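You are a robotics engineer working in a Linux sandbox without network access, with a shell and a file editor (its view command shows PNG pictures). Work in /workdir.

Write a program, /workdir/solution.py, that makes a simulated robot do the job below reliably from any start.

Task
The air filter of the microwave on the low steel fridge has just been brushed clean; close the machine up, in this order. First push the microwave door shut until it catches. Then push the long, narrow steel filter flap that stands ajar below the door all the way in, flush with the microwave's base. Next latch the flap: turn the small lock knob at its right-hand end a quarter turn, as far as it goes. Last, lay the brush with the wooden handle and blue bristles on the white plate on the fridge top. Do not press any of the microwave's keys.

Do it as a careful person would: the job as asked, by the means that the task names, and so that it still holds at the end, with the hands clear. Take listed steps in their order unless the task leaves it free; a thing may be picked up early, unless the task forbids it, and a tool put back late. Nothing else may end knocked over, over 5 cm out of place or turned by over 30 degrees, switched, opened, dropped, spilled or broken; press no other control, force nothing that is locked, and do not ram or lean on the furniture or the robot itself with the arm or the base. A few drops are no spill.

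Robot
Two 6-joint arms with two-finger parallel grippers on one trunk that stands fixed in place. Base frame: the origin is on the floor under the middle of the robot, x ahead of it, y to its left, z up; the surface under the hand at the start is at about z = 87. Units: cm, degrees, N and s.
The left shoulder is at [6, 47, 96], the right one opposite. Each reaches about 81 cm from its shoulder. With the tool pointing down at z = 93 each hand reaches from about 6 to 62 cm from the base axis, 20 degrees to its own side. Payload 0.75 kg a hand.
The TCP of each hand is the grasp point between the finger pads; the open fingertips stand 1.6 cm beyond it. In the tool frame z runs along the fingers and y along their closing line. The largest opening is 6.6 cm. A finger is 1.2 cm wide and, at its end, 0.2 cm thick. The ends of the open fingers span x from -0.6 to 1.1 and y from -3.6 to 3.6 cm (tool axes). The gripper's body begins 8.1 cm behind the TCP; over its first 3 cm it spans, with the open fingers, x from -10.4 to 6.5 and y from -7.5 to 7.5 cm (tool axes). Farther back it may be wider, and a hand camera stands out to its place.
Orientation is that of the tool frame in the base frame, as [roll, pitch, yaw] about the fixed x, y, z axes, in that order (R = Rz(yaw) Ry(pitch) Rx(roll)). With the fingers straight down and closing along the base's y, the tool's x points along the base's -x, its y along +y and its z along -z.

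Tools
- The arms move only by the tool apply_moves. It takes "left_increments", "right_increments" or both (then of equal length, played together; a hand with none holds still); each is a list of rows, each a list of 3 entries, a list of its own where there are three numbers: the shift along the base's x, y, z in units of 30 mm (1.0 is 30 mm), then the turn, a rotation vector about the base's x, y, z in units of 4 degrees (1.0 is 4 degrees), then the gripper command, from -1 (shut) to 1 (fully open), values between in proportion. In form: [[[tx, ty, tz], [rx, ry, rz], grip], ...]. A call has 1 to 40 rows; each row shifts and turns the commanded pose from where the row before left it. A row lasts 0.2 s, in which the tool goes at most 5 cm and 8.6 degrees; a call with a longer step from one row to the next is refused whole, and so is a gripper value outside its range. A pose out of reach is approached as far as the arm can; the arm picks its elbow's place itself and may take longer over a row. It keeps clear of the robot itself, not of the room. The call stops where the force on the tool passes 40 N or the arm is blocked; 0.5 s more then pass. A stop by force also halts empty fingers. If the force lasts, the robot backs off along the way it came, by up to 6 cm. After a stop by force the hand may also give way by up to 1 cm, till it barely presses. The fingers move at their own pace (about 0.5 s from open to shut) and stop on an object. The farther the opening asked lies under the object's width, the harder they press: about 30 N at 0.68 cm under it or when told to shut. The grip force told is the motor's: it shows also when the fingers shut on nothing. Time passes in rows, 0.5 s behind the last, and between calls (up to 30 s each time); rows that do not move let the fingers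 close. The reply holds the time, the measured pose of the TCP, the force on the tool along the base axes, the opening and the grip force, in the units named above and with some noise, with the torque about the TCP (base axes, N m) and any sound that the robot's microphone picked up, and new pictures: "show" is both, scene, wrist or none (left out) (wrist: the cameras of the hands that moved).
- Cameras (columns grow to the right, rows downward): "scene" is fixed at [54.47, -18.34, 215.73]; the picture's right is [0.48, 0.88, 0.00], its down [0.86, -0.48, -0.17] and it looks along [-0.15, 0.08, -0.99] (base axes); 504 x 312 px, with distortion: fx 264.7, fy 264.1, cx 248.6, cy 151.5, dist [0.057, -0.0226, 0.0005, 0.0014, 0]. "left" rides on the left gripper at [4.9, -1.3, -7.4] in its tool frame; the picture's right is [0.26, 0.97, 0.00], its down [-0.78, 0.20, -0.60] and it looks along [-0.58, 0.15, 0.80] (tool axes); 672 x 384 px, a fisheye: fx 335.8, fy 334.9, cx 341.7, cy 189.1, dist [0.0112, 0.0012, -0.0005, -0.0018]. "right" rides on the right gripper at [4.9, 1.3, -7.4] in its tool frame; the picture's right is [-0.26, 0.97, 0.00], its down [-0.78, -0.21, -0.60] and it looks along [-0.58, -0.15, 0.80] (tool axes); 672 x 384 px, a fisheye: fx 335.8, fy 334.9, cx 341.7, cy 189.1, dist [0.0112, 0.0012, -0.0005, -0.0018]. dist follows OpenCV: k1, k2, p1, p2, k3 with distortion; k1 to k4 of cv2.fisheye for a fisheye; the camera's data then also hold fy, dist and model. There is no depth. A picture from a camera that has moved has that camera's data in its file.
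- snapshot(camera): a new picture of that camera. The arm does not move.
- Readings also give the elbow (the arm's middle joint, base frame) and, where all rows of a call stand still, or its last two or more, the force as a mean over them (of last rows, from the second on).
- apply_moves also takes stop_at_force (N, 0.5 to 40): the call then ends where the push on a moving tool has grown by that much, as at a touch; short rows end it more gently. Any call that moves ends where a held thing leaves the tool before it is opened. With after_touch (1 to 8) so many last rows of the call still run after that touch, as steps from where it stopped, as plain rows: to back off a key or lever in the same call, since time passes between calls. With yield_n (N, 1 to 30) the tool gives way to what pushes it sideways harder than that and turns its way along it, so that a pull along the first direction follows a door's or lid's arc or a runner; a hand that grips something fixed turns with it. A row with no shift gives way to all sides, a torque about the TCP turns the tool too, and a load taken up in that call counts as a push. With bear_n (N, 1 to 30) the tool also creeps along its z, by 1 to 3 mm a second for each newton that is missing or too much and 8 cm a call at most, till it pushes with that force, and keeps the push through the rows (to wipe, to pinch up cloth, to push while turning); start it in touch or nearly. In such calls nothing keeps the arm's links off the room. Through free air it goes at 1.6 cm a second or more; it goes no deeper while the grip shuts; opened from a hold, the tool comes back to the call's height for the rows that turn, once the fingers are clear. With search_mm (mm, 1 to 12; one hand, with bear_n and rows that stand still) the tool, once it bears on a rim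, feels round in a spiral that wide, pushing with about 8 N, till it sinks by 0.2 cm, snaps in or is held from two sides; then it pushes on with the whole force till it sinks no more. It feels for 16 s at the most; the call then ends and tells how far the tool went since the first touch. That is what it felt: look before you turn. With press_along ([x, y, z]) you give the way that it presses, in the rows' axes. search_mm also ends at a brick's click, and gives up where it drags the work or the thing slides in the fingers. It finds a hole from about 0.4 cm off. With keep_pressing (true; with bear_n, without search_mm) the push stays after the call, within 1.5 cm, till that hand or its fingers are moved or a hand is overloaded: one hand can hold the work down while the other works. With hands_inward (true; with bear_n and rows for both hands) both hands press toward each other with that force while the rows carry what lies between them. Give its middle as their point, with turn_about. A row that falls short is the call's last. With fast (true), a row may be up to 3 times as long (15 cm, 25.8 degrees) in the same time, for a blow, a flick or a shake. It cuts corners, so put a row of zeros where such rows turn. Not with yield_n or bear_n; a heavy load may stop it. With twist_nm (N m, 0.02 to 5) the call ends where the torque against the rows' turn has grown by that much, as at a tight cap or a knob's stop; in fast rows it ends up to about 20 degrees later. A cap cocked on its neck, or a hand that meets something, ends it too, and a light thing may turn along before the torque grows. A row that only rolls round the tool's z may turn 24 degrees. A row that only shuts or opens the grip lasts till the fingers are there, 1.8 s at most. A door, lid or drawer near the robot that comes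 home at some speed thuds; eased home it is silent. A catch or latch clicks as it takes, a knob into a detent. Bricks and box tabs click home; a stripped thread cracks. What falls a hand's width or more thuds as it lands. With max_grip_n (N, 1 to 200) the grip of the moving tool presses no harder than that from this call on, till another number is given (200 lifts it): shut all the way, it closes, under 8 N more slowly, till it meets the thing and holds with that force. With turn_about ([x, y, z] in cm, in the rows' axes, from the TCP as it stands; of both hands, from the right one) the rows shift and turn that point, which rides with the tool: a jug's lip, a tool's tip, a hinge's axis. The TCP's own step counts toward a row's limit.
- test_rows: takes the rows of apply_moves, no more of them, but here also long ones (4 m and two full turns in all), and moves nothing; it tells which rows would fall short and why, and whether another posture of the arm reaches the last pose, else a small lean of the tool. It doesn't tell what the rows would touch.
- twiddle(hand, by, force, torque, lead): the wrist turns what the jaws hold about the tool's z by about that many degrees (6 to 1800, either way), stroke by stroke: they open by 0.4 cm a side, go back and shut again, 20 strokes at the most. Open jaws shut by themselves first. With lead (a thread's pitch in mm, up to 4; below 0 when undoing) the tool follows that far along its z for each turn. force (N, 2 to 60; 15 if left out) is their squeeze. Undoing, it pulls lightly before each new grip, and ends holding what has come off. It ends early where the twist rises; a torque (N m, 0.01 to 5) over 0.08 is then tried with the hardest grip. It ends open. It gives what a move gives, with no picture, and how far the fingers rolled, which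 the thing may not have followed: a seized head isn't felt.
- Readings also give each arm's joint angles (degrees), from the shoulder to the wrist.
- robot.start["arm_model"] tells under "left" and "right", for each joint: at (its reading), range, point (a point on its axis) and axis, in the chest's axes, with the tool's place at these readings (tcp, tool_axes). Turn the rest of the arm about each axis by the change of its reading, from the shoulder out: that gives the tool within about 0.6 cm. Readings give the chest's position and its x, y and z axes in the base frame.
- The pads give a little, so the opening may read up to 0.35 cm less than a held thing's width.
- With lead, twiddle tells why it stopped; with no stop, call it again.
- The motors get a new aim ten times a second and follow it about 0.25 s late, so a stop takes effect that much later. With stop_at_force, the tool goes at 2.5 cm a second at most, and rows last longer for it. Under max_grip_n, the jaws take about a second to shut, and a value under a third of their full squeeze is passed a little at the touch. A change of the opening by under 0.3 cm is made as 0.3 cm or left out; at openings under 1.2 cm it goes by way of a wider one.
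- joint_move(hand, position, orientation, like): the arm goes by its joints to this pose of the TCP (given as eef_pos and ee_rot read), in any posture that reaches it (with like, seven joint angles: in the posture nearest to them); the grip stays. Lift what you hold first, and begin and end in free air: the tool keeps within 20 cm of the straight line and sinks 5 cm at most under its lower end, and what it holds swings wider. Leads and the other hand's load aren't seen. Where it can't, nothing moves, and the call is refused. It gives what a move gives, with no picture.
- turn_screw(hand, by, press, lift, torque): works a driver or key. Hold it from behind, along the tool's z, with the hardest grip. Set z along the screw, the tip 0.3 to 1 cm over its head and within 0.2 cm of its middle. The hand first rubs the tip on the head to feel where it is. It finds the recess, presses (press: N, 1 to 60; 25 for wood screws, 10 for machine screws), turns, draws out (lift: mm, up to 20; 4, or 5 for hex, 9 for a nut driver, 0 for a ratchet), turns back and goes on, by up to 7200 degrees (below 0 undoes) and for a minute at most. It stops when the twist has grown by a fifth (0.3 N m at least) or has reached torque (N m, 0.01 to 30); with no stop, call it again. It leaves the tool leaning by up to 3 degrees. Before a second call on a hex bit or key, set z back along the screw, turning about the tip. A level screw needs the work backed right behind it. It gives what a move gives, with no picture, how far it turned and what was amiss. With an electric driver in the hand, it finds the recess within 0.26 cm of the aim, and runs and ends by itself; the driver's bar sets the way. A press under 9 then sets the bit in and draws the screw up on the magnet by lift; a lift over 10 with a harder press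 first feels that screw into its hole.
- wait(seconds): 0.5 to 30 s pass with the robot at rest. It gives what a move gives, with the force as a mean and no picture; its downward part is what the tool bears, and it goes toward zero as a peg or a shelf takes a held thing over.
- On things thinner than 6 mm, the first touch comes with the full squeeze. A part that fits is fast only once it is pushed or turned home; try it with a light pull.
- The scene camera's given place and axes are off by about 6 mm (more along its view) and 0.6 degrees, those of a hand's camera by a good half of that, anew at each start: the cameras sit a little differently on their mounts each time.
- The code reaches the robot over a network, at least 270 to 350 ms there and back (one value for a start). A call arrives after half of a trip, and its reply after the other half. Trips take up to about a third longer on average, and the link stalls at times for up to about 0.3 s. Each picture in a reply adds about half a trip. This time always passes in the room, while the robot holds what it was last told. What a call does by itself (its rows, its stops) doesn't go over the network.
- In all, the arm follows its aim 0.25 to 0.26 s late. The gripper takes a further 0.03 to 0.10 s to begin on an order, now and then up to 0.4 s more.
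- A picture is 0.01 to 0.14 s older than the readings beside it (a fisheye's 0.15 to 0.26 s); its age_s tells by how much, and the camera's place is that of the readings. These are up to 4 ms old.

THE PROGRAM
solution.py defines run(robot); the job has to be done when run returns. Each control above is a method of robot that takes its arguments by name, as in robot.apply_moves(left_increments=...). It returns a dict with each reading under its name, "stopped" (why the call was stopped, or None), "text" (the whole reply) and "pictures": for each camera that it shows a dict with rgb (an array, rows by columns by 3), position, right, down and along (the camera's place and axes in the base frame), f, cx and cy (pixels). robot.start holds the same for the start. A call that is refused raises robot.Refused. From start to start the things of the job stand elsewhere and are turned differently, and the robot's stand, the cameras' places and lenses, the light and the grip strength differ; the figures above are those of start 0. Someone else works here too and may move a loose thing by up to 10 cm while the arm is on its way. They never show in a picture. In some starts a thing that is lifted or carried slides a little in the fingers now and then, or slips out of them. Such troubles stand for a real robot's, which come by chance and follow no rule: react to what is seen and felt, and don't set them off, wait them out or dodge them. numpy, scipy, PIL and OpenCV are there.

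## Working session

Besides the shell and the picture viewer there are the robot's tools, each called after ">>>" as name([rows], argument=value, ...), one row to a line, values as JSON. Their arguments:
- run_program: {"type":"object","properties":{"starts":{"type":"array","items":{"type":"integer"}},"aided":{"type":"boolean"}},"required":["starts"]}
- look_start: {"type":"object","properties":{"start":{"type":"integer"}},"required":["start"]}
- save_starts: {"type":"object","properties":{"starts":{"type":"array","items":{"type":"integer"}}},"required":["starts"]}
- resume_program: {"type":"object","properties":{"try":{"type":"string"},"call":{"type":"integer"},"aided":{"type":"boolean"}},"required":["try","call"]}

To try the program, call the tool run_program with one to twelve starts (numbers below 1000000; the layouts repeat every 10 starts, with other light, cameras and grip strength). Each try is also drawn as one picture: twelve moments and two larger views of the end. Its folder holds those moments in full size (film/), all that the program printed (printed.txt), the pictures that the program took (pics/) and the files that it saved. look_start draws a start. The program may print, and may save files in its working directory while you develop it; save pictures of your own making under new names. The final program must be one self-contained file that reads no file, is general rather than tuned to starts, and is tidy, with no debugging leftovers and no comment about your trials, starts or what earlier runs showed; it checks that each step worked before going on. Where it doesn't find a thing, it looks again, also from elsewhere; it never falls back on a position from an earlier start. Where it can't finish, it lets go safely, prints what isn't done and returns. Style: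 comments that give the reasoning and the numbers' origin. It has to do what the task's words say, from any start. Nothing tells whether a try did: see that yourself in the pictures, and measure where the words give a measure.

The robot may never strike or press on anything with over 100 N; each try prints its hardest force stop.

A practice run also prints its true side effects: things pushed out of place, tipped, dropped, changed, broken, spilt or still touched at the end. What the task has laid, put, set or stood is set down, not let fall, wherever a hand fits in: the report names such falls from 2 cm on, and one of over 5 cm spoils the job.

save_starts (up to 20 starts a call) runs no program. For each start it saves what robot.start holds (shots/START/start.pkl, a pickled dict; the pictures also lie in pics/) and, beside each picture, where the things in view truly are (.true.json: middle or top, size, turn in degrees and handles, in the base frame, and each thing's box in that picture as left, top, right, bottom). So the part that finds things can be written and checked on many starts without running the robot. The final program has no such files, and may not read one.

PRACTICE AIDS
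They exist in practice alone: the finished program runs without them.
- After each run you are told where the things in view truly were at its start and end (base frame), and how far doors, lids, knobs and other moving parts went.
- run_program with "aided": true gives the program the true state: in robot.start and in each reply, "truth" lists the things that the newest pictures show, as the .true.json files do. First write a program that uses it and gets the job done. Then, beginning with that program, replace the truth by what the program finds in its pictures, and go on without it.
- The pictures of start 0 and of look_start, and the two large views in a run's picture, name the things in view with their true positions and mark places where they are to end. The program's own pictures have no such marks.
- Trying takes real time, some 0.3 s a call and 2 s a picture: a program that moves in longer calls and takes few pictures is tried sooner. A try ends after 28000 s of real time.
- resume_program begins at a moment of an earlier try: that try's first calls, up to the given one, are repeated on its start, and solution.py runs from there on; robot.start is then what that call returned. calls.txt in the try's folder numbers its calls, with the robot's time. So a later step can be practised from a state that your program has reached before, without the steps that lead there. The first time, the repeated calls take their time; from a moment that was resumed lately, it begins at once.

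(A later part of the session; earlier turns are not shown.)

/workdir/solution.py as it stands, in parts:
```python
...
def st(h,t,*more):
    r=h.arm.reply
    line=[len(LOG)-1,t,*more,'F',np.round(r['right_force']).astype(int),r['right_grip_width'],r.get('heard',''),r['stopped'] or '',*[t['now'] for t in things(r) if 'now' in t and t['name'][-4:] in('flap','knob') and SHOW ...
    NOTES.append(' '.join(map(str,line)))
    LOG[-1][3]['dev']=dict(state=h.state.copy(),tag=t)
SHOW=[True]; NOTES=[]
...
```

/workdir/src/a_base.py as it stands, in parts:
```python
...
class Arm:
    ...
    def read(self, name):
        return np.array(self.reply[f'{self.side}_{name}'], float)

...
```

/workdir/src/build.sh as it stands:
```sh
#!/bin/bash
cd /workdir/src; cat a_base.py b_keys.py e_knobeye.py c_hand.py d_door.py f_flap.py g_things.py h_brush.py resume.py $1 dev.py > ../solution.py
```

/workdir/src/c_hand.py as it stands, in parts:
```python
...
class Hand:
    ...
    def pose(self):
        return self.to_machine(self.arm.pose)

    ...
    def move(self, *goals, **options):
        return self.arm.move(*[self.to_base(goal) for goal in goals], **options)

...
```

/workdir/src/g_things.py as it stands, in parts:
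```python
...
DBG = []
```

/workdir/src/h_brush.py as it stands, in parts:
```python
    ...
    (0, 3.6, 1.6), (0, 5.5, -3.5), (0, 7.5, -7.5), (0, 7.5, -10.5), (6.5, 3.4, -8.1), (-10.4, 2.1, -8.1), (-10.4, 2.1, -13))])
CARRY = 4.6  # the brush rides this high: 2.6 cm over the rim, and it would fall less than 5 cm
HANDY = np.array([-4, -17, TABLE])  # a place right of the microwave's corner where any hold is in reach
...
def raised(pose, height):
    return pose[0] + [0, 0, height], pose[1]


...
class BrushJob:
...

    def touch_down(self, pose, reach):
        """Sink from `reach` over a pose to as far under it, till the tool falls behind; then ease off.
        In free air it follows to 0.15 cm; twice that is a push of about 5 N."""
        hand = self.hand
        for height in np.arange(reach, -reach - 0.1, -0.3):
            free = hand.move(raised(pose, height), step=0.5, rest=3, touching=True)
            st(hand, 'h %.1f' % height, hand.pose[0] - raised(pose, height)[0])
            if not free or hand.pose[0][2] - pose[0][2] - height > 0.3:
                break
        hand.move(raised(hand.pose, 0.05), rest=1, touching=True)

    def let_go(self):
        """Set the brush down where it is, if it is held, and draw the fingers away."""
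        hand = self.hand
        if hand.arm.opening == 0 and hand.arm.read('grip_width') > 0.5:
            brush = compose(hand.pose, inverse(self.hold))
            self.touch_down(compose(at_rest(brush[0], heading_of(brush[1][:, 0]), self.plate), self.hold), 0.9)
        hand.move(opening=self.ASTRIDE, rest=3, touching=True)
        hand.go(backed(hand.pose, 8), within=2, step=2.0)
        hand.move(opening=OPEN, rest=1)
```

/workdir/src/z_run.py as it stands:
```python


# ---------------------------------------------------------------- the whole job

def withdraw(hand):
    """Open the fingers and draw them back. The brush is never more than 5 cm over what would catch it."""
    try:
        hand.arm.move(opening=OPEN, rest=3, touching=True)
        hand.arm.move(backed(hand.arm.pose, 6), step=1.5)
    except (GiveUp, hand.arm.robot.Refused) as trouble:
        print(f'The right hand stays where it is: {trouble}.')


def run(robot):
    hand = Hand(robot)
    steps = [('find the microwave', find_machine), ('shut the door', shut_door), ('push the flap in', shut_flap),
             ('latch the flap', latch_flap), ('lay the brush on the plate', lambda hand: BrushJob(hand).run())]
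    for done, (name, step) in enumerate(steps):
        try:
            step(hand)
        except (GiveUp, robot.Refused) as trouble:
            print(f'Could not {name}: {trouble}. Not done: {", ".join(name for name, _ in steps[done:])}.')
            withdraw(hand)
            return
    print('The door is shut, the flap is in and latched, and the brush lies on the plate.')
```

```bash
cd /workdir; cat src/d_door.py src/f_flap.py src/g_things.py; cat src/resume.py src/dev.py
```

```text
# ---------------------------------------------------------------- finding the machine

def holding(point, place, turn):
    """The tool pose that puts a point of the tool at a place."""
    return np.asarray(place, float) - turn @ point, turn


def find_machine(hand):
    """Find the keypad from near where the hand starts, then measure it from close by."""
    for place, pitch, heading in (([28, -20, 113], 55, 30), ([28, -17, 111], 48, 12), ([27, -14, 108], 42, 0),
                                  ([28, -17, 115], 52, -20), ([29, -22, 116], 62, 50)):
        pose = np.array(place, float), aim(pitch, heading)
        if hand.arm.route([pose]) and hand.arm.move(pose, rest=3) and hand.find_keypad():
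            hand.go((np.array([-11., -1, 15]), aim(38, 12)))
            if hand.sight_keypad():
                return
    raise GiveUp("the microwave's keypad is not in sight")


# ---------------------------------------------------------------- the door

DOOR_HINGE = np.array([1.15, 52.1, 0])


def on_door(angle):
    """A place on the door's face, 30 cm from the hinge (the handle is at 40) and at half its height."""
    return DOOR_HINGE + rot('z', -angle) @ [-1.35, -30, 17]


def shut_door(hand):
    """Push the door along its arc with the left fingertips, ever slower, until its catch clicks."""
    left = Arm(hand.arm.robot, 'left')
    # At this pitch the box on top of the gripper stays 4 cm behind the fingertips.
    push = lambda angle: hand.to_base(holding([0.3, 0, 1.6], on_door(angle), aim(32, -7)))
    standby = push(30)[0] + [-3, 3, 9], aim(65)
    for _ in range(3):
        place, turn = left.pose
        drawn_back = np.r_[min(place[0] - 4, standby[0][0]), place[1:]], turn
        if not left.move(drawn_back, standby, push(30), opening=0.3):
            continue
        left.move(*[push(angle) for angle in (25, 18, 12, 8)], step=1.5, touching=True)
        # The two arms' readings may differ by 3 cm, that is 6 degrees of the door. Each step is 0.8 cm.
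        # The door takes under 15 N, so 30 N is its stop.
        for angle in np.arange(6.5, -8, -1.5):
            if 'click' in left.heard or left.read('force')[0] < -30 or not left.move(push(angle), step=1.0, touching=True):
                break
        left.move(push(22), (standby[0] + [0, 8, 0], aim(75)))
        if 'click' in left.heard:
            return
    raise GiveUp('its catch did not click')


# ---------------------------------------------------------------- the flap and its knob

# The upper corners of the open fingers' ends, in the tool frame.
LEFT_TIP, RIGHT_TIP = np.array([-0.19, 3.3, 1.6]), np.array([-0.19, -3.3, 1.6])


def on_flap(angle, height, depth=0.0):
    """The left fingertip on the flap, 2.3 cm left of the knob and `depth` behind its face. The hand lies
    flat, to pass under the control panel, and is rolled to lift its camera off the fridge top."""
    return holding(LEFT_TIP, with_flap([FLAP_HINGE[0] + depth, 2.3, height], angle), aim(24, 0, -35))


def by_knob(x, y, z):
    """The right fingertip at a place near the knob. Turned by 20 degrees, the finger passes the corner of
    the control panel; at this pitch the camera just clears the fridge top."""
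    return holding(RIGHT_TIP, [x, y, z], aim(31, 20))


def flap_angle(hand):
    """How far the flap stands open, from a picture of both the keypad and the knob; None if it is not seen."""
    for place in ((-4, -3, 3), (-5, -6, 3.5), (-6, -1, 3)):
        if hand.route(by_knob(*place)):
            hand.go(by_knob(*place))
            hand.sight_keypad(3)
            slots = [find_slot(hand.view(), angle, 0.5) for angle in (0, 2, 4)]
            if any(slots):
                pixel, angles = max(filter(None, slots), key=lambda slot: slot[2])[0], np.arange(-2, 6, 0.05)
                places = hand.view().project([with_flap(KNOB, angle) for angle in angles])
                return angles[np.linalg.norm(places - pixel, axis=1).argmin()]
    return None


def shut_flap(hand):
    """Push the flap along its arc till it bears on the base, and see that it is flush."""
    for _ in range(3):
        # Come down from above, well outside the flap, and stay high over what lies on the fridge.
        hand.go((on_flap(20, 8)[0], aim(35, 0, -28)), on_flap(20, 2.5))
        hand.sight_keypad()
        hand.sight_fingers()
        hand.go(on_flap(19, 1.2), within=0.25)
        hand.move(on_flap(13, 1.2), on_flap(8, 1.2), step=1.2, rest=3)
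        hand.sight_keypad(3)
        hand.move(on_flap(3, 0), step=1.2, rest=3)
        hand.move(on_flap(1.5, -0.2), step=0.5, rest=2)
        for depth in np.arange(0, 1.3, 0.3):
            free = hand.move(on_flap(0, -0.2, depth), step=0.25, rest=3, touching=True)
            st(hand, 'depth %.1f' % depth, at(hand, LEFT_TIP))
            # 0.4 cm of lag is a push of about 7 N, several times what the flap's hinge takes.
            if not free or on_flap(0, -0.2, depth)[0][0] - hand.pose[0][0] > 0.4:
                break
        hand.move(on_flap(0, 0.8, -3), on_flap(0, 2.5, -6))
        angle = flap_angle(hand)
        st(hand, 'flap', angle)
        if angle is not None and angle < 0.6:  # the measure is good to about 0.3 degrees
            return
    raise GiveUp('the flap does not go in flush')


def latch_flap(hand):
    """Roll the knob round with one fingertip till its slot stands upright and it goes no farther.

    The panel above and the fridge top below leave no room for two fingers to turn with it. A finger that
    presses on its right side and strokes downward turns it clockwise, by about 25 degrees a stroke.
    """
    hand.sight_fingers()
    beside = by_knob(2.1, -1.65, 0.7)
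    for pose in (by_knob(0.3, -2.1, 1.0), beside):
        hand.go(pose, within=0.25)
        turned = hand.sight_knob(renew=True)
    press = 0.5
    for _ in range(14):
        # Arrive going the stroke's way, so that the joints' play is taken up before the touch.
        hand.go(by_knob(2.15, -1.15, 0.15), within=0.15)
        st(hand, 'at', at(hand, RIGHT_TIP), hand.arm.joints[4].round())
        # Pressed sideways, the arm gives about its waist, which would shift the tip onto the flap's face.
        x, y = 2.15 - 0.5 * press, press - KNOB_RADIUS
        hand.move(by_knob(x, y, -0.05), by_knob(x, y + 0.2, -0.6), step=0.25, rest=3, touching=True)
        st(hand, 'stroke %.2f' % press, at(hand, RIGHT_TIP))
        hand.go(by_knob(2.1, -1.4, -0.5), beside, within=0.3, step=0.5)
        before, turned = turned, hand.sight_knob()
        st(hand, 'off', turned, at(hand, RIGHT_TIP))
        if turned is None or before is None:
            continue
        if turned > 88 and turned - before < 1:  # the slot's angle is good to half a degree
            break
        if turned - before < 10 and turned < 88:
            press = min(press + 0.15, 0.85)
    hand.move(by_knob(0, -2.4, 1.2), step=1.0)
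    angle = flap_angle(hand)
    st(hand, 'end', angle)
    if turned is None or turned < 87:
        raise GiveUp('the knob does not turn all the way')
    if angle is None or angle > 0.6:
        raise GiveUp('the flap is not seen flush after latching')
    hand.go(by_knob(-6, -4, 8), within=2)
    SHOW[0] = False


# ---------------------------------------------------------------- seeing the brush and the plate

# A pose of the brush is the middle of its underside, and axes with x toward the bristles.
TABLE = -1.68  # the fridge top, in the machine's frame
BRUSH_END, BRUSH_NECK, BRUSH_TOP = 10.3, 4.6, 0.9  # from its middle: tip and root of the head; its outline's height
PLATE_RADIUS, RIM_HEIGHT = 9.9, 2.0


def fridge_top(height, scale):
    """Points over the fridge top before and right of the microwave, with a margin; `scale` to the cm."""
    y, x = np.mgrid[-48:24:1 / scale, -36:60:1 / scale]
    return np.stack([x, y, TABLE + height + 0 * x], -1)


def unhidden(view, points):
    """1 for points that the view shows, 0 for those outside its frame or behind the black arm."""
    value = cv2.GaussianBlur(view.rgb.max(2), (0, 0), 0.7)
    lit = cv2.erode((value > 0.45 * np.percentile(value, 75)).astype(np.uint8), np.ones((3, 3)), borderValue=0)
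    return (view.sample(points, lit) > 0.9) * ((points - view.place) @ view.axes[:, 2] > 0).astype(np.float32)


def find_plate(view, near=None):
    """The place of the plate's middle on the fridge top, or None: a circle of its size, brighter inside.
    With `near`, it is sought within 13 cm of there."""
    scale = 4
    grid, reach = fridge_top(RIM_HEIGHT, scale), int((PLATE_RADIUS + 1) * scale)
    grey = np.log(cv2.GaussianBlur(view.rgb.astype(np.float32).mean(2), (0, 0), 0.7) + 10)
    down, right = np.gradient(cv2.GaussianBlur(view.sample(grid, grey), (0, 0), 1.0))
    # Faint edges count nearly as much as strong ones, so the score is about the share of the rim that is seen.
    weight = cv2.erode(unhidden(view, grid), np.ones((3, 3))) / (np.hypot(down, right) + 0.012)
    v, u = np.mgrid[-reach:reach + 1, -reach:reach + 1] / scale
    radius = np.hypot(u, v) + 1e-9
    ring = np.exp(-((radius - PLATE_RADIUS) / 0.3) ** 2)
    scores = sum(cv2.matchTemplate(np.float32(slope * weight), np.float32(-ring * c / radius / ring.sum()), cv2.TM_CCORR)
                 for slope, c in ((right, u), (down, v)))
    if near is not None:
        scores *= np.linalg.norm((grid - near)[reach:-reach, reach:-reach, :2], axis=2) < 13
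    score, place = peak(scores)
    DBG.append(('plate', round(float(score), 2)))
    # The microwave's edges score up to 0.4, those round the plate up to 0.3, the plate in full view over 0.55.
    return np.r_[grid[0, 0, :2] + (place + reach) / scale, TABLE] if score > (0.45 if near is None else 0.35) else None


def at_rest(place, yaw, plate):
    """The pose in which the brush comes to rest at a place: as low as the fridge top and the plate let it."""
    along, slopes = np.linspace(-BRUSH_END, BRUSH_END, 104), np.linspace(-0.15, 0.15, 61)
    radii = np.linalg.norm((place - plate)[:2] + np.outer(along, rot('z', yaw)[:2, 0]), axis=1)
    ground = np.interp(radii, [6.5, PLATE_RADIUS - 0.3, PLATE_RADIUS], [0.35, RIM_HEIGHT, RIM_HEIGHT], right=0)
    heights = (ground - np.outer(slopes, along)).max(1) + 0.01 * np.abs(slopes)
    return np.r_[place[:2], TABLE + heights.min()], rot('z', yaw) @ rot('y', -np.degrees(slopes[heights.argmin()]))


def warmth(view):
    """How far red is above both green and blue, or below both: about 0.33 on the wood, -0.22 on the bristles,
    0 on steel and china, and little on yellow or green things."""
    red, green, blue = np.moveaxis(cv2.GaussianBlur(view.rgb.astype(np.float32), (0, 0), 0.7) + 1, -1, 0)
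    excess = [2 * (red - green) / (red + green), (red - blue) / (red + blue)]
    excess = [e - np.median(e[red > np.median(red)]) for e in excess]  # less the colour cast
    return np.clip(np.median(excess + [0 * red], 0), -0.25, 0.35)


def brush_drawing(along, across, soft):
    """The brush's warmth, with edges `soft` cm wide: the handle widens from 1.75 to 2.45 cm, the head is 3.6."""
    inside = lambda depth: 0.5 + 0.5 * np.tanh(depth / soft)
    half_width = 0.875 + 0.35 * np.clip(along / BRUSH_NECK, 0, 1) ** 1.5
    handle = inside(half_width - np.hypot(across, np.minimum(along + BRUSH_END - 0.875, 0)))
    head = inside(1.8 - abs(across)) * inside(BRUSH_END - along)
    return 0.33 * handle * inside(BRUSH_NECK - along) - 0.22 * head * inside(along - BRUSH_NECK)


def fit_brush(view, brush, spread):
    """The pose near a guess that suits the picture best, and how well it does (1 at best, 0 if mostly hidden).

    `spread` tells how far the guess may be off along the brush's axes (cm), and about them (degrees).
    """
    warm, (across, along) = warmth(view), np.mgrid[-3:3:0.1, -12:12:0.2]
    pose = lambda x: (brush[0] + brush[1] @ (x * spread)[:3], brush[1] @ from_rotvec((x * spread)[3:]))
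    points = lambda x: pose(x)[0] + np.stack([along, across, BRUSH_TOP + 0 * along], -1) @ pose(x)[1].T
    seen = lambda x: map_coordinates(warm, view.project(points(x)[known]).T[::-1], order=1, mode='nearest')
    x = np.zeros(6)
    for soft in (0.4, 0.15):
        known, drawing = unhidden(view, points(x)) > 0, brush_drawing(along, across, soft)
        if (drawing[known] ** 2).sum() < 0.25 * (drawing ** 2).sum():
            return brush, 0.0
        x = least_squares(lambda x: np.r_[seen(x) - drawing[known], 0.3 * x], x, loss='soft_l1', f_scale=0.1, max_nfev=25).x
    quality = np.corrcoef(seen(x), drawing[known])[0, 1]
    DBG.append(('fit', np.round(x * spread, 1), round(float(quality), 2)))
    return pose(x), quality


def find_brush(view, plate):
    """The pose of the brush where it lies, on the fridge top or on the plate, or None."""
    warm, scale, reach, found = warmth(view), 2, 13, []
    v, u = np.mgrid[-reach * scale:reach * scale + 1, -reach * scale:reach * scale + 1] / scale
    for height in (0, RIM_HEIGHT):
        grid, matches = fridge_top(height + BRUSH_TOP, scale), []
        known = unhidden(view, grid)
        flat = view.sample(grid, warm) * known
        for yaw in range(0, 360, 6):
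            along, across, _ = np.moveaxis(np.stack([u, v, 0 * u], -1) @ rot('z', yaw), -1, 0)
            drawing, window = brush_drawing(along, across, 0.35), (abs(along) < 12.3) & (abs(across) < 3.5)
            match, seen, there = (cv2.matchTemplate(a, np.float32(b), cv2.TM_CCORR)
                                  for a, b in ((flat, drawing), (known, drawing ** 2), (flat ** 2, window)))
            # The sum of squares that the brush explains, less half of what is left unexplained around it.
            # From afar its colours blur to as little as half their strength.
            strength = np.clip(match / (seen + 1e-3), 0.5, 1)
            matches.append((*peak(1.5 * strength * (2 * match - strength * seen) - 0.5 * there), yaw))
        _, place, yaw = max(matches, key=lambda m: m[0])
        brush = grid[0, 0] + np.r_[place / scale + reach, 0], rot('z', yaw)
        for _ in range(2):  # where it lies decides its height, and its height where it seems to lie
            brush, quality = fit_brush(view, at_rest(brush[0], heading_of(brush[1][:, 0]), plate), [3, 3, 0, 0, 0, 20])
        found.append((brush, quality))
    brush, quality = max(found, key=lambda f: f[1])
    DBG.append(('brush', round(float(quality), 2)))
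    return brush if quality > 0.8 else None
DBG = []


def st(h,t,*more):
    r=h.arm.reply
    line=[len(LOG)-1,t,*more,'F',np.round(r['right_force']).astype(int),r['right_grip_width'],r.get('heard',''),r['stopped'] or '',*[t['now'] for t in things(r) if 'now' in t and t['name'][-4:] in('flap','knob') and SHOW[0]]]
    NOTES.append(' '.join(map(str,line)))
    LOG[-1][3]['dev']=dict(state=h.state.copy(),tag=t)
SHOW=[True]; NOTES=[]
def at(h,p): return h.pose[0]+h.pose[1]@p
def tr(h,name):
    O=np.array(T(h.arm.robot.start,'air filter flap')['pivot'])-[2.6,51.3,-1.68] if T(h.arm.robot.start,'air filter flap') else 0
    t=T(h.arm.reply,name)
    return ((np.array(t['centre'])-O).round(1),t['yaw'],t['tilt']) if t else None
def resumed(robot,path,i):
    lg=pickle.load(open(f'/workdir/runs/{path}/log.pkl','rb')); now=robot.start; robot.start=lg[0][3]; LOG[0]=lg[0]
    h=Hand(robot); d=[e[3]['dev'] for e in lg[:i+1] if 'dev' in e[3]][-1]
    h.state=s0=d['state']; h.arm.offsets=s0[h.OFFSETS]; h.sightings=[lambda s:(s-s0)/.1]; h.knows_mount=True; h.arm.take(now); return h
def desc(hold):
    z=hold[1][:,2]; return (round(np.degrees(np.arcsin(-z[2]))),round(heading_of(z)),round((hold[0]+hold[1]@LOW_TIP)[0]))


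# ---- development only
import pickle, sys
np.set_printoptions(precision=2, suppress=True, linewidth=170)
LOG = []
TAG = ['']
def tag(t): TAG[0] = t
def things(r):
    t = r.get('truth', [])
    return t['things'] if isinstance(t, dict) else t
def T(r, name):
    for t in things(r):
        if t['name'] == name: return t
class Spy:
    def __init__(s, robot):
        s.robot = robot; s.start = robot.start; s.Refused = robot.Refused; s.last = robot.start
        LOG.append(('start', 'start', {}, robot.start))
    def __getattr__(s, name):
        def call(**kw):
            r = getattr(s.robot, name)(**kw); s.last = r
            f = sys._getframe(1); names = []
            while f and f.f_code.co_name != 'run': names.append(f.f_code.co_name); f = f.f_back
            LOG.append((TAG[0] + ' ' + '/'.join(reversed(names)), name, kw, r)); return r
        return call
_run = run
def run(robot):
    try: _run(Spy(robot))
    finally: pickle.dump(LOG, open('log.pkl', 'wb')); open('notes.txt', 'w').write('\n'.join(NOTES) + '\n')
```

```bash
cd /workdir; cat notes.py; ls runs | tail -15; for r in 013 014 016; do python3 notes.py $r ' h -?[0-9]| shut |hold' ; done 2>&1 | cut -c1-110 | head -190
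```

```text
import sys,glob,re
run=int(sys.argv[1]); pat=sys.argv[2]; starts=sys.argv[3:]
for d in sorted(glob.glob(f'/workdir/runs/{run:03d}_start*'),key=lambda d:int(d.split('start')[1])):
    if starts and d.split('start')[1] not in starts: continue
    print('==',d[-12:],open(d+'/printed.txt').read()[-700:].strip())
    for l in open(d+'/notes.txt'):
        if re.search(pat,l) or 'stopped' in l or 'thud' in l:
            l=re.sub(r'np.float64|array|[(),]','',l.strip()); l=re.sub(r'(\.\d\d)\d+',r'\1',l); l=re.sub(r'\[ +','[',re.sub(' +',' ',l)); print(re.sub(r'stopped in row.*measured one','STOP',l)[:230])
012_start4
012_start5
013_start0
013_start2
014_start1
014_start3
014_start5
014_start9
015_start5
016_start12
016_start15
016_start4
016_start6
016_start7
016_start8
== s/013_start0 
58 hold 60 0 0 F [-7 -9 -11] 6.6
65 h 0.6 [0.07 0.02 0. ] F [-11 -6 2] 5.0
66 h 0.3 [0.07 0.01 -0.11] F [3 -1 5] 5.0
67 h 0.0 [0.03 0.01 0.04] F [2 -2 10] 5.0
68 h -0.3 [0.05 -0.01 0.33] F [3 0 12] 5.02
70 shut 30.1 F [14 5 0] 1.89
77 h 0.9 [0.13 -0.05 -0.49] F [23 5 -1] 1.8
78 h 0.6 [0.12 -0.03 -0.28] F [22 6 -1] 1.8
79 h 0.3 [0.08 -0.05 -0.1 ] F [22 5 0] 1.8
80 h 0.0 [0.05 -0.04 0.04] F [20 4 0] 1.8
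81 h -0.3 [0.11 -0.01 0.26] F [8 0 8] 1.8
82 h -0.6 [0.13 -0.02 0.55] F [0 1 7] 1.8
== s/013_start2 
64 stroke 0.55 [1.9 -0.7 0.22] F [-6 0 5] 6.59 STOP -0.0 -0.0
73 hold 50 180 0 F [-10 -9 -13] 6.59
81 h 0.6 [0.04 -0.12 -0.11] F [-12 -6 4] 4.99
82 h 0.3 [0.04 0.02 -0.12] F [3 4 4] 4.99
83 h 0.0 [-0.02 -0.01 0.01] F [-1 0 4] 4.99
84 h -0.3 [0.07 0.05 0.32] F [-3 0 11] 5.02
86 shut 33.1 F [7 3 0] 1.79
93 h 0.9 [0.01 0.09 0.06] F [7 0 6] 1.79
94 h 0.6 [0.01 -0.02 0.03] F [6 2 6] 1.79
95 h 0.3 [-0.13 0.02 -0.16] F [9 1 6] 1.79
96 h 0.0 [0.01 0.01 -0.06] F [-26 -8 -1] 1.79
97 h -0.3 [-0.01 0.02 -0.08] F [14 4 7] 1.79
98 h -0.6 [-0.01 0.01 0.21] F [-17 -2 0] 1.79
99 h -0.9 [0.11 0.05 0.48] F [14 3 10] 1.79
== s/014_start1 Once more: the arm was stopped (stopped in row 6 (right hand): the held thing left the tool; t
61 hold 60 0 0 F [-9 -9 -11] 6.61
68 h 0.6 [0.01 0.11 0.12] F [1 2 6] 5.0
69 h 0.3 [-0.04 0.07 0.12] F [2 2 5] 5.0
70 h 0.0 [-0.1 0.03 0.19] F [2 3 6] 5.0
71 h -0.3 [-0.03 0.06 0.28] F [2 4 9] 5.02
72 h -0.6 [-0.01 0.08 0.56] F [4 8 15] 5.06
74 shut 33.1 F [7 8 0] 1.87
81 hold 60 0 0 F [-1 0 -8] 6.57
88 h 0.6 [-0.12 -0.01 0.05] F [0 4 5] 4.97
89 h 0.3 [-0.12 -0.05 -0.06] F [-6 -4 2] 4.97
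90 h 0.0 [-0.03 0.04 0. ] F [1 4 6] 4.97
91 h -0.3 [-0.01 0.05 0.28] F [0 3 10] 4.93
92 h -0.6 [0.01 0.07 0.57] F [4 10 15] 5.0
94 shut 33.4 F [10 11 0] 1.89
104 h 0.9 [-0.02 0.06 -0.08] F [3 1 6] 1.89
105 h 0.6 [-0.06 0.06 -0.08] F [3 0 6] 1.89
106 h 0.3 [-0.02 0.14 -0.09] F [4 0 5] 1.89
107 h 0.0 [0.02 0.15 -0.06] F [3 2 6] 1.89
108 h -0.3 [0. 0.12 0.12] F [3 1 6] 1.89
109 h -0.6 [0.08 0.13 0.37] F [2 1 9] 1.89
== s/014_start3 
52 hold 60 180 0 F [-7 -9 -10] 6.6
59 h 0.6 [-0.1 0.1 -0.03] F [-9 -7 2] 5.01
60 h 0.3 [-0.2 0.11 0.02] F [2 3 7] 5.01
61 h 0.0 [-0.12 0.08 0.05] F [-1 1 11] 4.99
62 h -0.3 [-0.1 0.07 0.33] F [-4 0 16] 4.98
64 shut 30.7 F [5 2 -1] 1.82
74 h 0.9 [-0.01 0.02 -0.02] F [4 2 6] 1.81
75 h 0.6 [-0.04 -0.02 -0.09] F [2 0 5] 1.81
76 h 0.3 [-0.02 0. 0.05] F [4 1 6] 1.81
77 h 0.0 [-0.03 -0.01 0.13] F [-2 -2 6] 1.81
78 h -0.3 [0.04 0.04 0.39] F [10 4 9] 1.81
== s/014_start5 
102 hold 45 180 0 F [-14 -12 -14] 6.6
109 h 0.6 [0.14 -0.08 -0.09] F [2 3 7] 4.99
110 h 0.3 [0.11 -0.1 -0.19] F [6 5 6] 4.99
111 h 0.0 [0.11 -0.09 0.1 ] F [0 0 7] 4.99
112 h -0.3 [0.14 -0.08 0.39] F [1 4 12] 5.04
114 shut 26.8 F [7 5 0] 1.79
124 h 0.9 [-0.08 -0.14 0.01] F [8 1 5] 1.77
125 h 0.6 [-0.02 -0.08 0.21] F [-14 -4 2] 1.77
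126 h 0.3 [-0.06 -0.11 0.15] F [6 0 6] 1.77
127 h 0.0 [-0.06 -0.07 0.32] F [0 -1 5] 1.77
== s/014_start9 Once more: the arm was stopped (stopped in row 6 (right hand): the held thing left the tool; t
56 hold 60 0 0 F [-8 -9 -10] 6.61
63 h 0.6 [-0.14 -0.06 -0.04] F [3 4 5] 5.0
64 h 0.3 [-0.14 0.11 0.1 ] F [-8 -12 2] 5.0
65 h 0.0 [-0.12 0.02 -0.01] F [-4 -5 4] 5.0
66 h -0.3 [-0.11 0.03 0.29] F [-9 -14 5] 5.0
67 h -0.6 [-0.11 0.03 0.58] F [2 4 13] 5.0
69 shut 32.9 F [3 7 1] 1.85
76 hold 60 0 0 F [1 3 -7] 6.55
84 h 0.6 [0.08 -0.02 -0.05] F [8 16 -3] 4.97
85 h 0.3 [-0.06 -0.19 -0.09] F [2 5 4] 4.97
86 h 0.0 [0.04 -0. 0.22] F [-8 -12 2] 4.97
87 h -0.3 [-0.03 0.01 0.29] F [2 5 9] 4.97
88 h -0.6 [-0.02 0.02 0.58] F [-6 -9 8] 5.0
90 shut 32.8 F [0 2 0] 1.84
103 h 0.9 [-0.1 -0.11 0.03] F [3 0 6] 1.82
104 h 0.6 [-0.12 -0.11 0.09] F [2 0 5] 1.82
105 h 0.3 [-0.12 -0.09 0.14] F [3 0 5] 1.82
106 h 0.0 [-0.14 -0.09 0.21] F [2 1 6] 1.82
107 h -0.3 [-0.21 -0.12 0.17] F [3 0 6] 1.82
108 h -0.6 [-0.06 -0.09 0.43] F [-11 -2 4] 1.82
== s/016_start4 The door is shut, the flap is in and latched, and the brush lies on the plate.
62 hold 60 0 0 F [-9 -10 -12] 6.6
69 h 0.6 [-0.1 0.13 -0.08] F [3 0 6] 5.0
70 h 0.3 [0.02 0.01 -0.01] F [2 0 6] 5.0
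71 h 0.0 [0.03 -0.02 0.11] F [0 -2 10] 5.02
72 h -0.3 [0.08 -0.02 0.41] F [-12 -7 10] 5.12
74 shut 20.8 F [9 2 0] 1.92
84 h 0.9 [0.05 -0.05 -0.03] F [2 2 5] 1.92
85 h 0.6 [0.09 0.02 0.11] F [17 6 2] 1.92
86 h 0.3 [0.02 0.08 0.09] F [-3 -1 3] 1.92
87 h 0.0 [0.03 0.07 0.14] F [2 1 5] 1.92
88 h -0.3 [0.01 0.07 0.16] F [2 1 6] 1.92
89 h -0.6 [0.07 0.08 0.43] F [0 -1 9] 1.92
== s/016_start6 The door is shut, the flap is in and latched, and the brush lies on the plate.
58 hold 60 0 0 F [-9 -5 -10] 6.6
65 h 0.6 [0.01 -0.06 -0.02] F [-10 -4 3] 5.0
66 h 0.3 [-0.01 -0.04 -0.1 ] F [2 -2 6] 5.0
67 h 0.0 [0.01 0. 0.02] F [-12 -3 3] 4.97
68 h -0.3 [0.12 0.01 0.27] F [1 -2 17] 4.95
69 h -0.6 [0.13 -0.03 0.57] F [-6 -7 20] 5.03
71 shut 28.0 F [14 4 0] 1.93
81 h 0.9 [-0.11 -0.01 -0.19] F [18 3 -1] 1.88
82 h 0.6 [-0.19 -0.06 -0.11] F [5 1 5] 1.88
83 h 0.3 [-0. 0. 0.29] F [-5 0 4] 1.88
84 h 0.0 [-0.01 0. 0.37] F [-14 -1 1] 1.88
== s/016_start7 Once more: the fingers missed the handle.
The door is shut, the flap is in and latched, and the brush lies on the plate.
58 hold 60 0 0 F [-7 -8 -10] 6.59
65 h 0.6 [0.45 -0.01 0.32] F [-4 -2 3] 4.99
67 shut 18.2 F [7 2 -4] 0.0
73 hold 60 0 0 F [-5 -10 -11] 6.58
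80 h 0.6 [0.14 0.1 0.12] F [-11 -3 2] 4.98
81 h 0.3 [0.1 0.02 -0.1 ] F [3 0 5] 4.98
82 h 0.0 [0.13 -0.02 0.08] F [2 0 6] 4.98
83 h -0.3 [0.17 -0.03 0.36] F [0 -3 13] 5.02
85 shut 24.4 F [13 2 0] 1.9
95 h 0.9 [-0.1 -0.04 -0.25] F [3 2 5] 1.82
96 h 0.6 [-0.09 -0.03 -0.08] F [-14 -4 1] 1.82
97 h 0.3 [0.23 0.11 0.32] F [-7 -2 3] 1.82
== s/016_start8 Once more: stopped in row 6 (right hand): the held thing left the tool.
The door is shut, the flap is in and latched, and the brush lies on the plate.
65 hold 60 0 0 F [-9 -8 -11] 6.6
72 h 0.6 [0. -0.01 -0.06] F [0 2 5] 4.99
73 h 0.3 [0.01 -0.04 -0.11] F [3 4 5] 4.99
74 h 0.0 [0. -0.05 0.1 ] F [1 -1 6] 4.99
75 h -0.3 [0.03 -0.04 0.39] F [0 1 14] 5.05
77 shut 31.2 F [9 7 0] 1.92
84 hold 60 0 0 F [0 1 -8] 6.6
91 h 0.6 [0.07 0.03 0.1 ] F [1 3 5] 4.99
92 h 0.3 [0.06 -0.01 0.08] F [1 3 5] 4.99
93 h 0.0 [0.06 0.01 0.07] F [2 6 9] 4.99
94 h -0.3 [0.07 0.01 0.37] F [3 6 14] 5.02
96 shut 31.1 F [4 5 0] 1.92
106 h 0.9 [0.04 -0.04 0.16] F [4 0 5] 1.92
107 h 0.6 [0.01 -0.02 0.11] F [4 1 6] 1.92
108 h 0.3 [-0.03 -0.05 0.16] F [3 2 6] 1.92
109 h 0.0 [-0.03 -0.08 0.18] F [-2 0 4] 1.92
110 h -0.3 [-0.01 -0.07 0.2 ] F [4 1 6] 1.92
111 h -0.6 [0.08 -0.08 0.29] F [-18 -4 -1] 1.92
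112 h -0.9 [0.14 -0.04 0.51] F [8 0 10] 1.92
== /016_start12 The door is shut, the flap is in and latched, and the brush lies on the plate.
60 hold 50 180 0 F [-10 -9 -12] 6.6
67 h 0.6 [-0.03 -0.1 -0.04] F [-12 -7 3] 4.99
68 h 0.3 [0.1 -0.07 0.07] F [2 4 4] 4.99
69 h 0.0 [0.06 -0.1 0.09] F [2 2 6] 4.99
70 h -0.3 [0.07 -0.06 0.34] F [1 1 10] 4.99
72 shut 31.1 F [12 8 0] 1.79
82 h 0.9 [0.07 -0.07 0.3 ] F [8 0 6] 1.79
== /016_start15 The door is shut, the flap is in and latched, and the brush lies on the plate.
66 hold 45 180 0 F [-10 -8 -8] 6.6
73 h 0.6 [-0. 0.03 -0.03] F [4 3 6] 5.0
74 h 0.3 [0.08 0.05 0.05] F [2 3 6] 5.0
75 h 0.0 [0.01 -0. 0.08] F [0 -1 7] 4.99
76 h -0.3 [0.06 0.02 0.36] F [2 0 10] 5.04
78 shut 21.0 F [18 12 0] 1.81
88 h 0.9 [0.01 -0.1 0.06] F [-2 -1 5] 1.73
89 h 0.6 [-0.04 0.02 0.03] F [0 0 6] 1.73
90 h 0.3 [0.01 -0. 0.19] F [-18 -4 2] 1.73
91 h 0.0 [0.02 -0.03 0.14] F [3 2 5] 1.73
92 h -0.3 [-0.04 -0.05 0.14] F [6 1 7] 1.73
93 h -0.6 [-0. -0.06 0.24] F [-24 -5 1] 1.73
94 h -0.9 [0.08 -0.02 0.44] F [2 0 8] 1.73
```

```bash
cd /workdir/src; python3 - <<'E'
import re
p='h_brush.py'; s=open(p).read()
s=s.replace("CARRY = 4.6  # the brush rides this high: 2.6 cm over the rim, and it would fall less than 5 cm",
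            "CARRY = 4.2  # the brush rides this high: 2 cm clear of the rim, and no higher, as a fall would harm it")
old=s[s.index("    def touch_down(self"):s.index("    def let_go(self")]
new='''    def touch_down(self, pose, reach):
        """Sink from `reach` over a pose to as far under it, till the tool stops following; then ease off.
        In free air it mostly follows to 0.15 cm; twice that is a push of about 5 N."""
        hand, level = self.hand, np.inf
        for height in np.arange(reach, -reach - 0.1, -0.3):
            free = hand.move(raised(pose, height), step=0.5, rest=3, touching=True)
            st(hand, 'h %.1f' % height, hand.pose[0] - raised(pose, height)[0])
            before, level = level, hand.pose[0][2]
            if not free or (level - pose[0][2] - height > 0.3 and before - level < 0.1):
                break
        hand.move(raised(hand.pose, 0.05), rest=1, touching=True)

'''
s=s.replace(old,new)
open(p,'w').write(s)
open('head.py','w').write('''"""Close up the microwave and lay the brush on the plate.

The right hand's camera finds the microwave by its keypad, and all later moves are given in the
machine's own frame. Then, in the task's order, the left hand pushes the door till it clicks, and the
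right hand pushes the flap flush, rolls the lock knob to its stop and carries the brush to the plate.
Each step is checked by ear or by sight before the next one begins.

Units are cm, degrees and N. A pose is a pair: a place, and a matrix whose columns are the axes.
"""
''')
open('final.sh','w').write('''#!/bin/bash
cd /workdir/src; cat head.py a_base.py b_keys.py e_knobeye.py c_hand.py d_door.py f_flap.py g_things.py h_brush.py z_run.py | grep -vE '^\\s*(st\\(|DBG|SHOW)' > ../solution.py
python3 - <<'X'
s=open('/workdir/solution.py').read()
import re
s=re.sub(r'\\n{4,}','\\n\\n\\n',s)
open('/workdir/solution.py','w').write(s)
X
''')
E
chmod +x final.sh; ./final.sh; cd ..; grep -nE 'DBG|SHOW|\bst\(|truth|pickle|open\(' solution.py; python3 -m pyflakes solution.py 2>&1 | head; python3 -c "import solution"; wc solution.py; awk 'length>120{print FILENAME": "FNR": "length}' solution.py
```

```text
python3.13: No module named pyflakes
 1019  6907 52430 solution.py
solution.py: 342: 121
solution.py: 477: 132
solution.py: 573: 123
solution.py: 705: 121
solution.py: 755: 124
solution.py: 791: 126
solution.py: 864: 127
solution.py: 875: 125
```

```bash
cd /workdir; awk 'length>120{print FNR": "$0}' solution.py; python3 - <<'E'
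import ast,collections
t=ast.parse(open('solution.py').read())
loads=collections.Counter()
for n in ast.walk(t):
    if isinstance(n,ast.Name) and isinstance(n.ctx,ast.Load): loads[n.id]+=1
    if isinstance(n,ast.Attribute) and isinstance(n.ctx,ast.Load): loads[n.attr]+=1
for n in ast.walk(t):
    if isinstance(n,(ast.FunctionDef,ast.ClassDef)) and not loads[n.name]: print('def',n.name)
    if isinstance(n,ast.Name) and isinstance(n.ctx,ast.Store) and not loads[n.id] and n.id!='_': print('var',n.id,n.lineno)
    if isinstance(n,ast.Attribute) and isinstance(n.ctx,ast.Store) and not loads[n.attr]: print('attr',n.attr,n.lineno)
    if isinstance(n,ast.alias) and not loads[n.asname or n.name]: print('imp',n.name)
for f in ast.walk(t):
    if isinstance(f,ast.FunctionDef):
        L={n.id for n in ast.walk(f) if isinstance(n,ast.Name) and isinstance(n.ctx,ast.Load)}
        for n in ast.walk(f):
            if isinstance(n,ast.Name) and isinstance(n.ctx,ast.Store) and n.id not in L and n.id!='_': print('local',f.name,n.id)
        for a in f.args.args+f.args.kwonlyargs:
            if a.arg not in L: print('arg',f.name,a.arg)
E
```

```text
342:         score = cv2.matchTemplate(grey, -slot_drawing(u, -v, turned).astype(np.float32), cv2.TM_CCOEFF_NORMED, mask=face)
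477:         sighting = lambda state: map_coordinates(distance, self.camera(state).project(outline).T[::-1], order=1, mode='nearest') / 3
573:             if 'click' in left.heard or left.read('force')[0] < -30 or not left.move(push(angle), step=1.0, touching=True):
705:     scores = sum(cv2.matchTemplate(np.float32(slope * weight), np.float32(-ring * c / radius / ring.sum()), cv2.TM_CCORR)
755:         x = least_squares(lambda x: np.r_[seen(x) - drawing[known], 0.3 * x], x, loss='soft_l1', f_scale=0.1, max_nfev=25).x
791:     (0, 3.6, 1.6), (0, 5.5, -3.5), (0, 7.5, -7.5), (0, 7.5, -10.5), (6.5, 3.4, -8.1), (-10.4, 2.1, -8.1), (-10.4, 2.1, -13))])
864:             if microwave_distance(ends) > 3 and way_is_free(hand, [*before, *goals, backed(goals[-1], 8), LOOKOUTS[0]], spare):
875:             if way_is_free(hand, approach) and plan_carry(hand, compose(tool, inverse(hold)), hold, plate, target, approach):
def __init__
def on_level
def __init__
def __init__
def __init__
```

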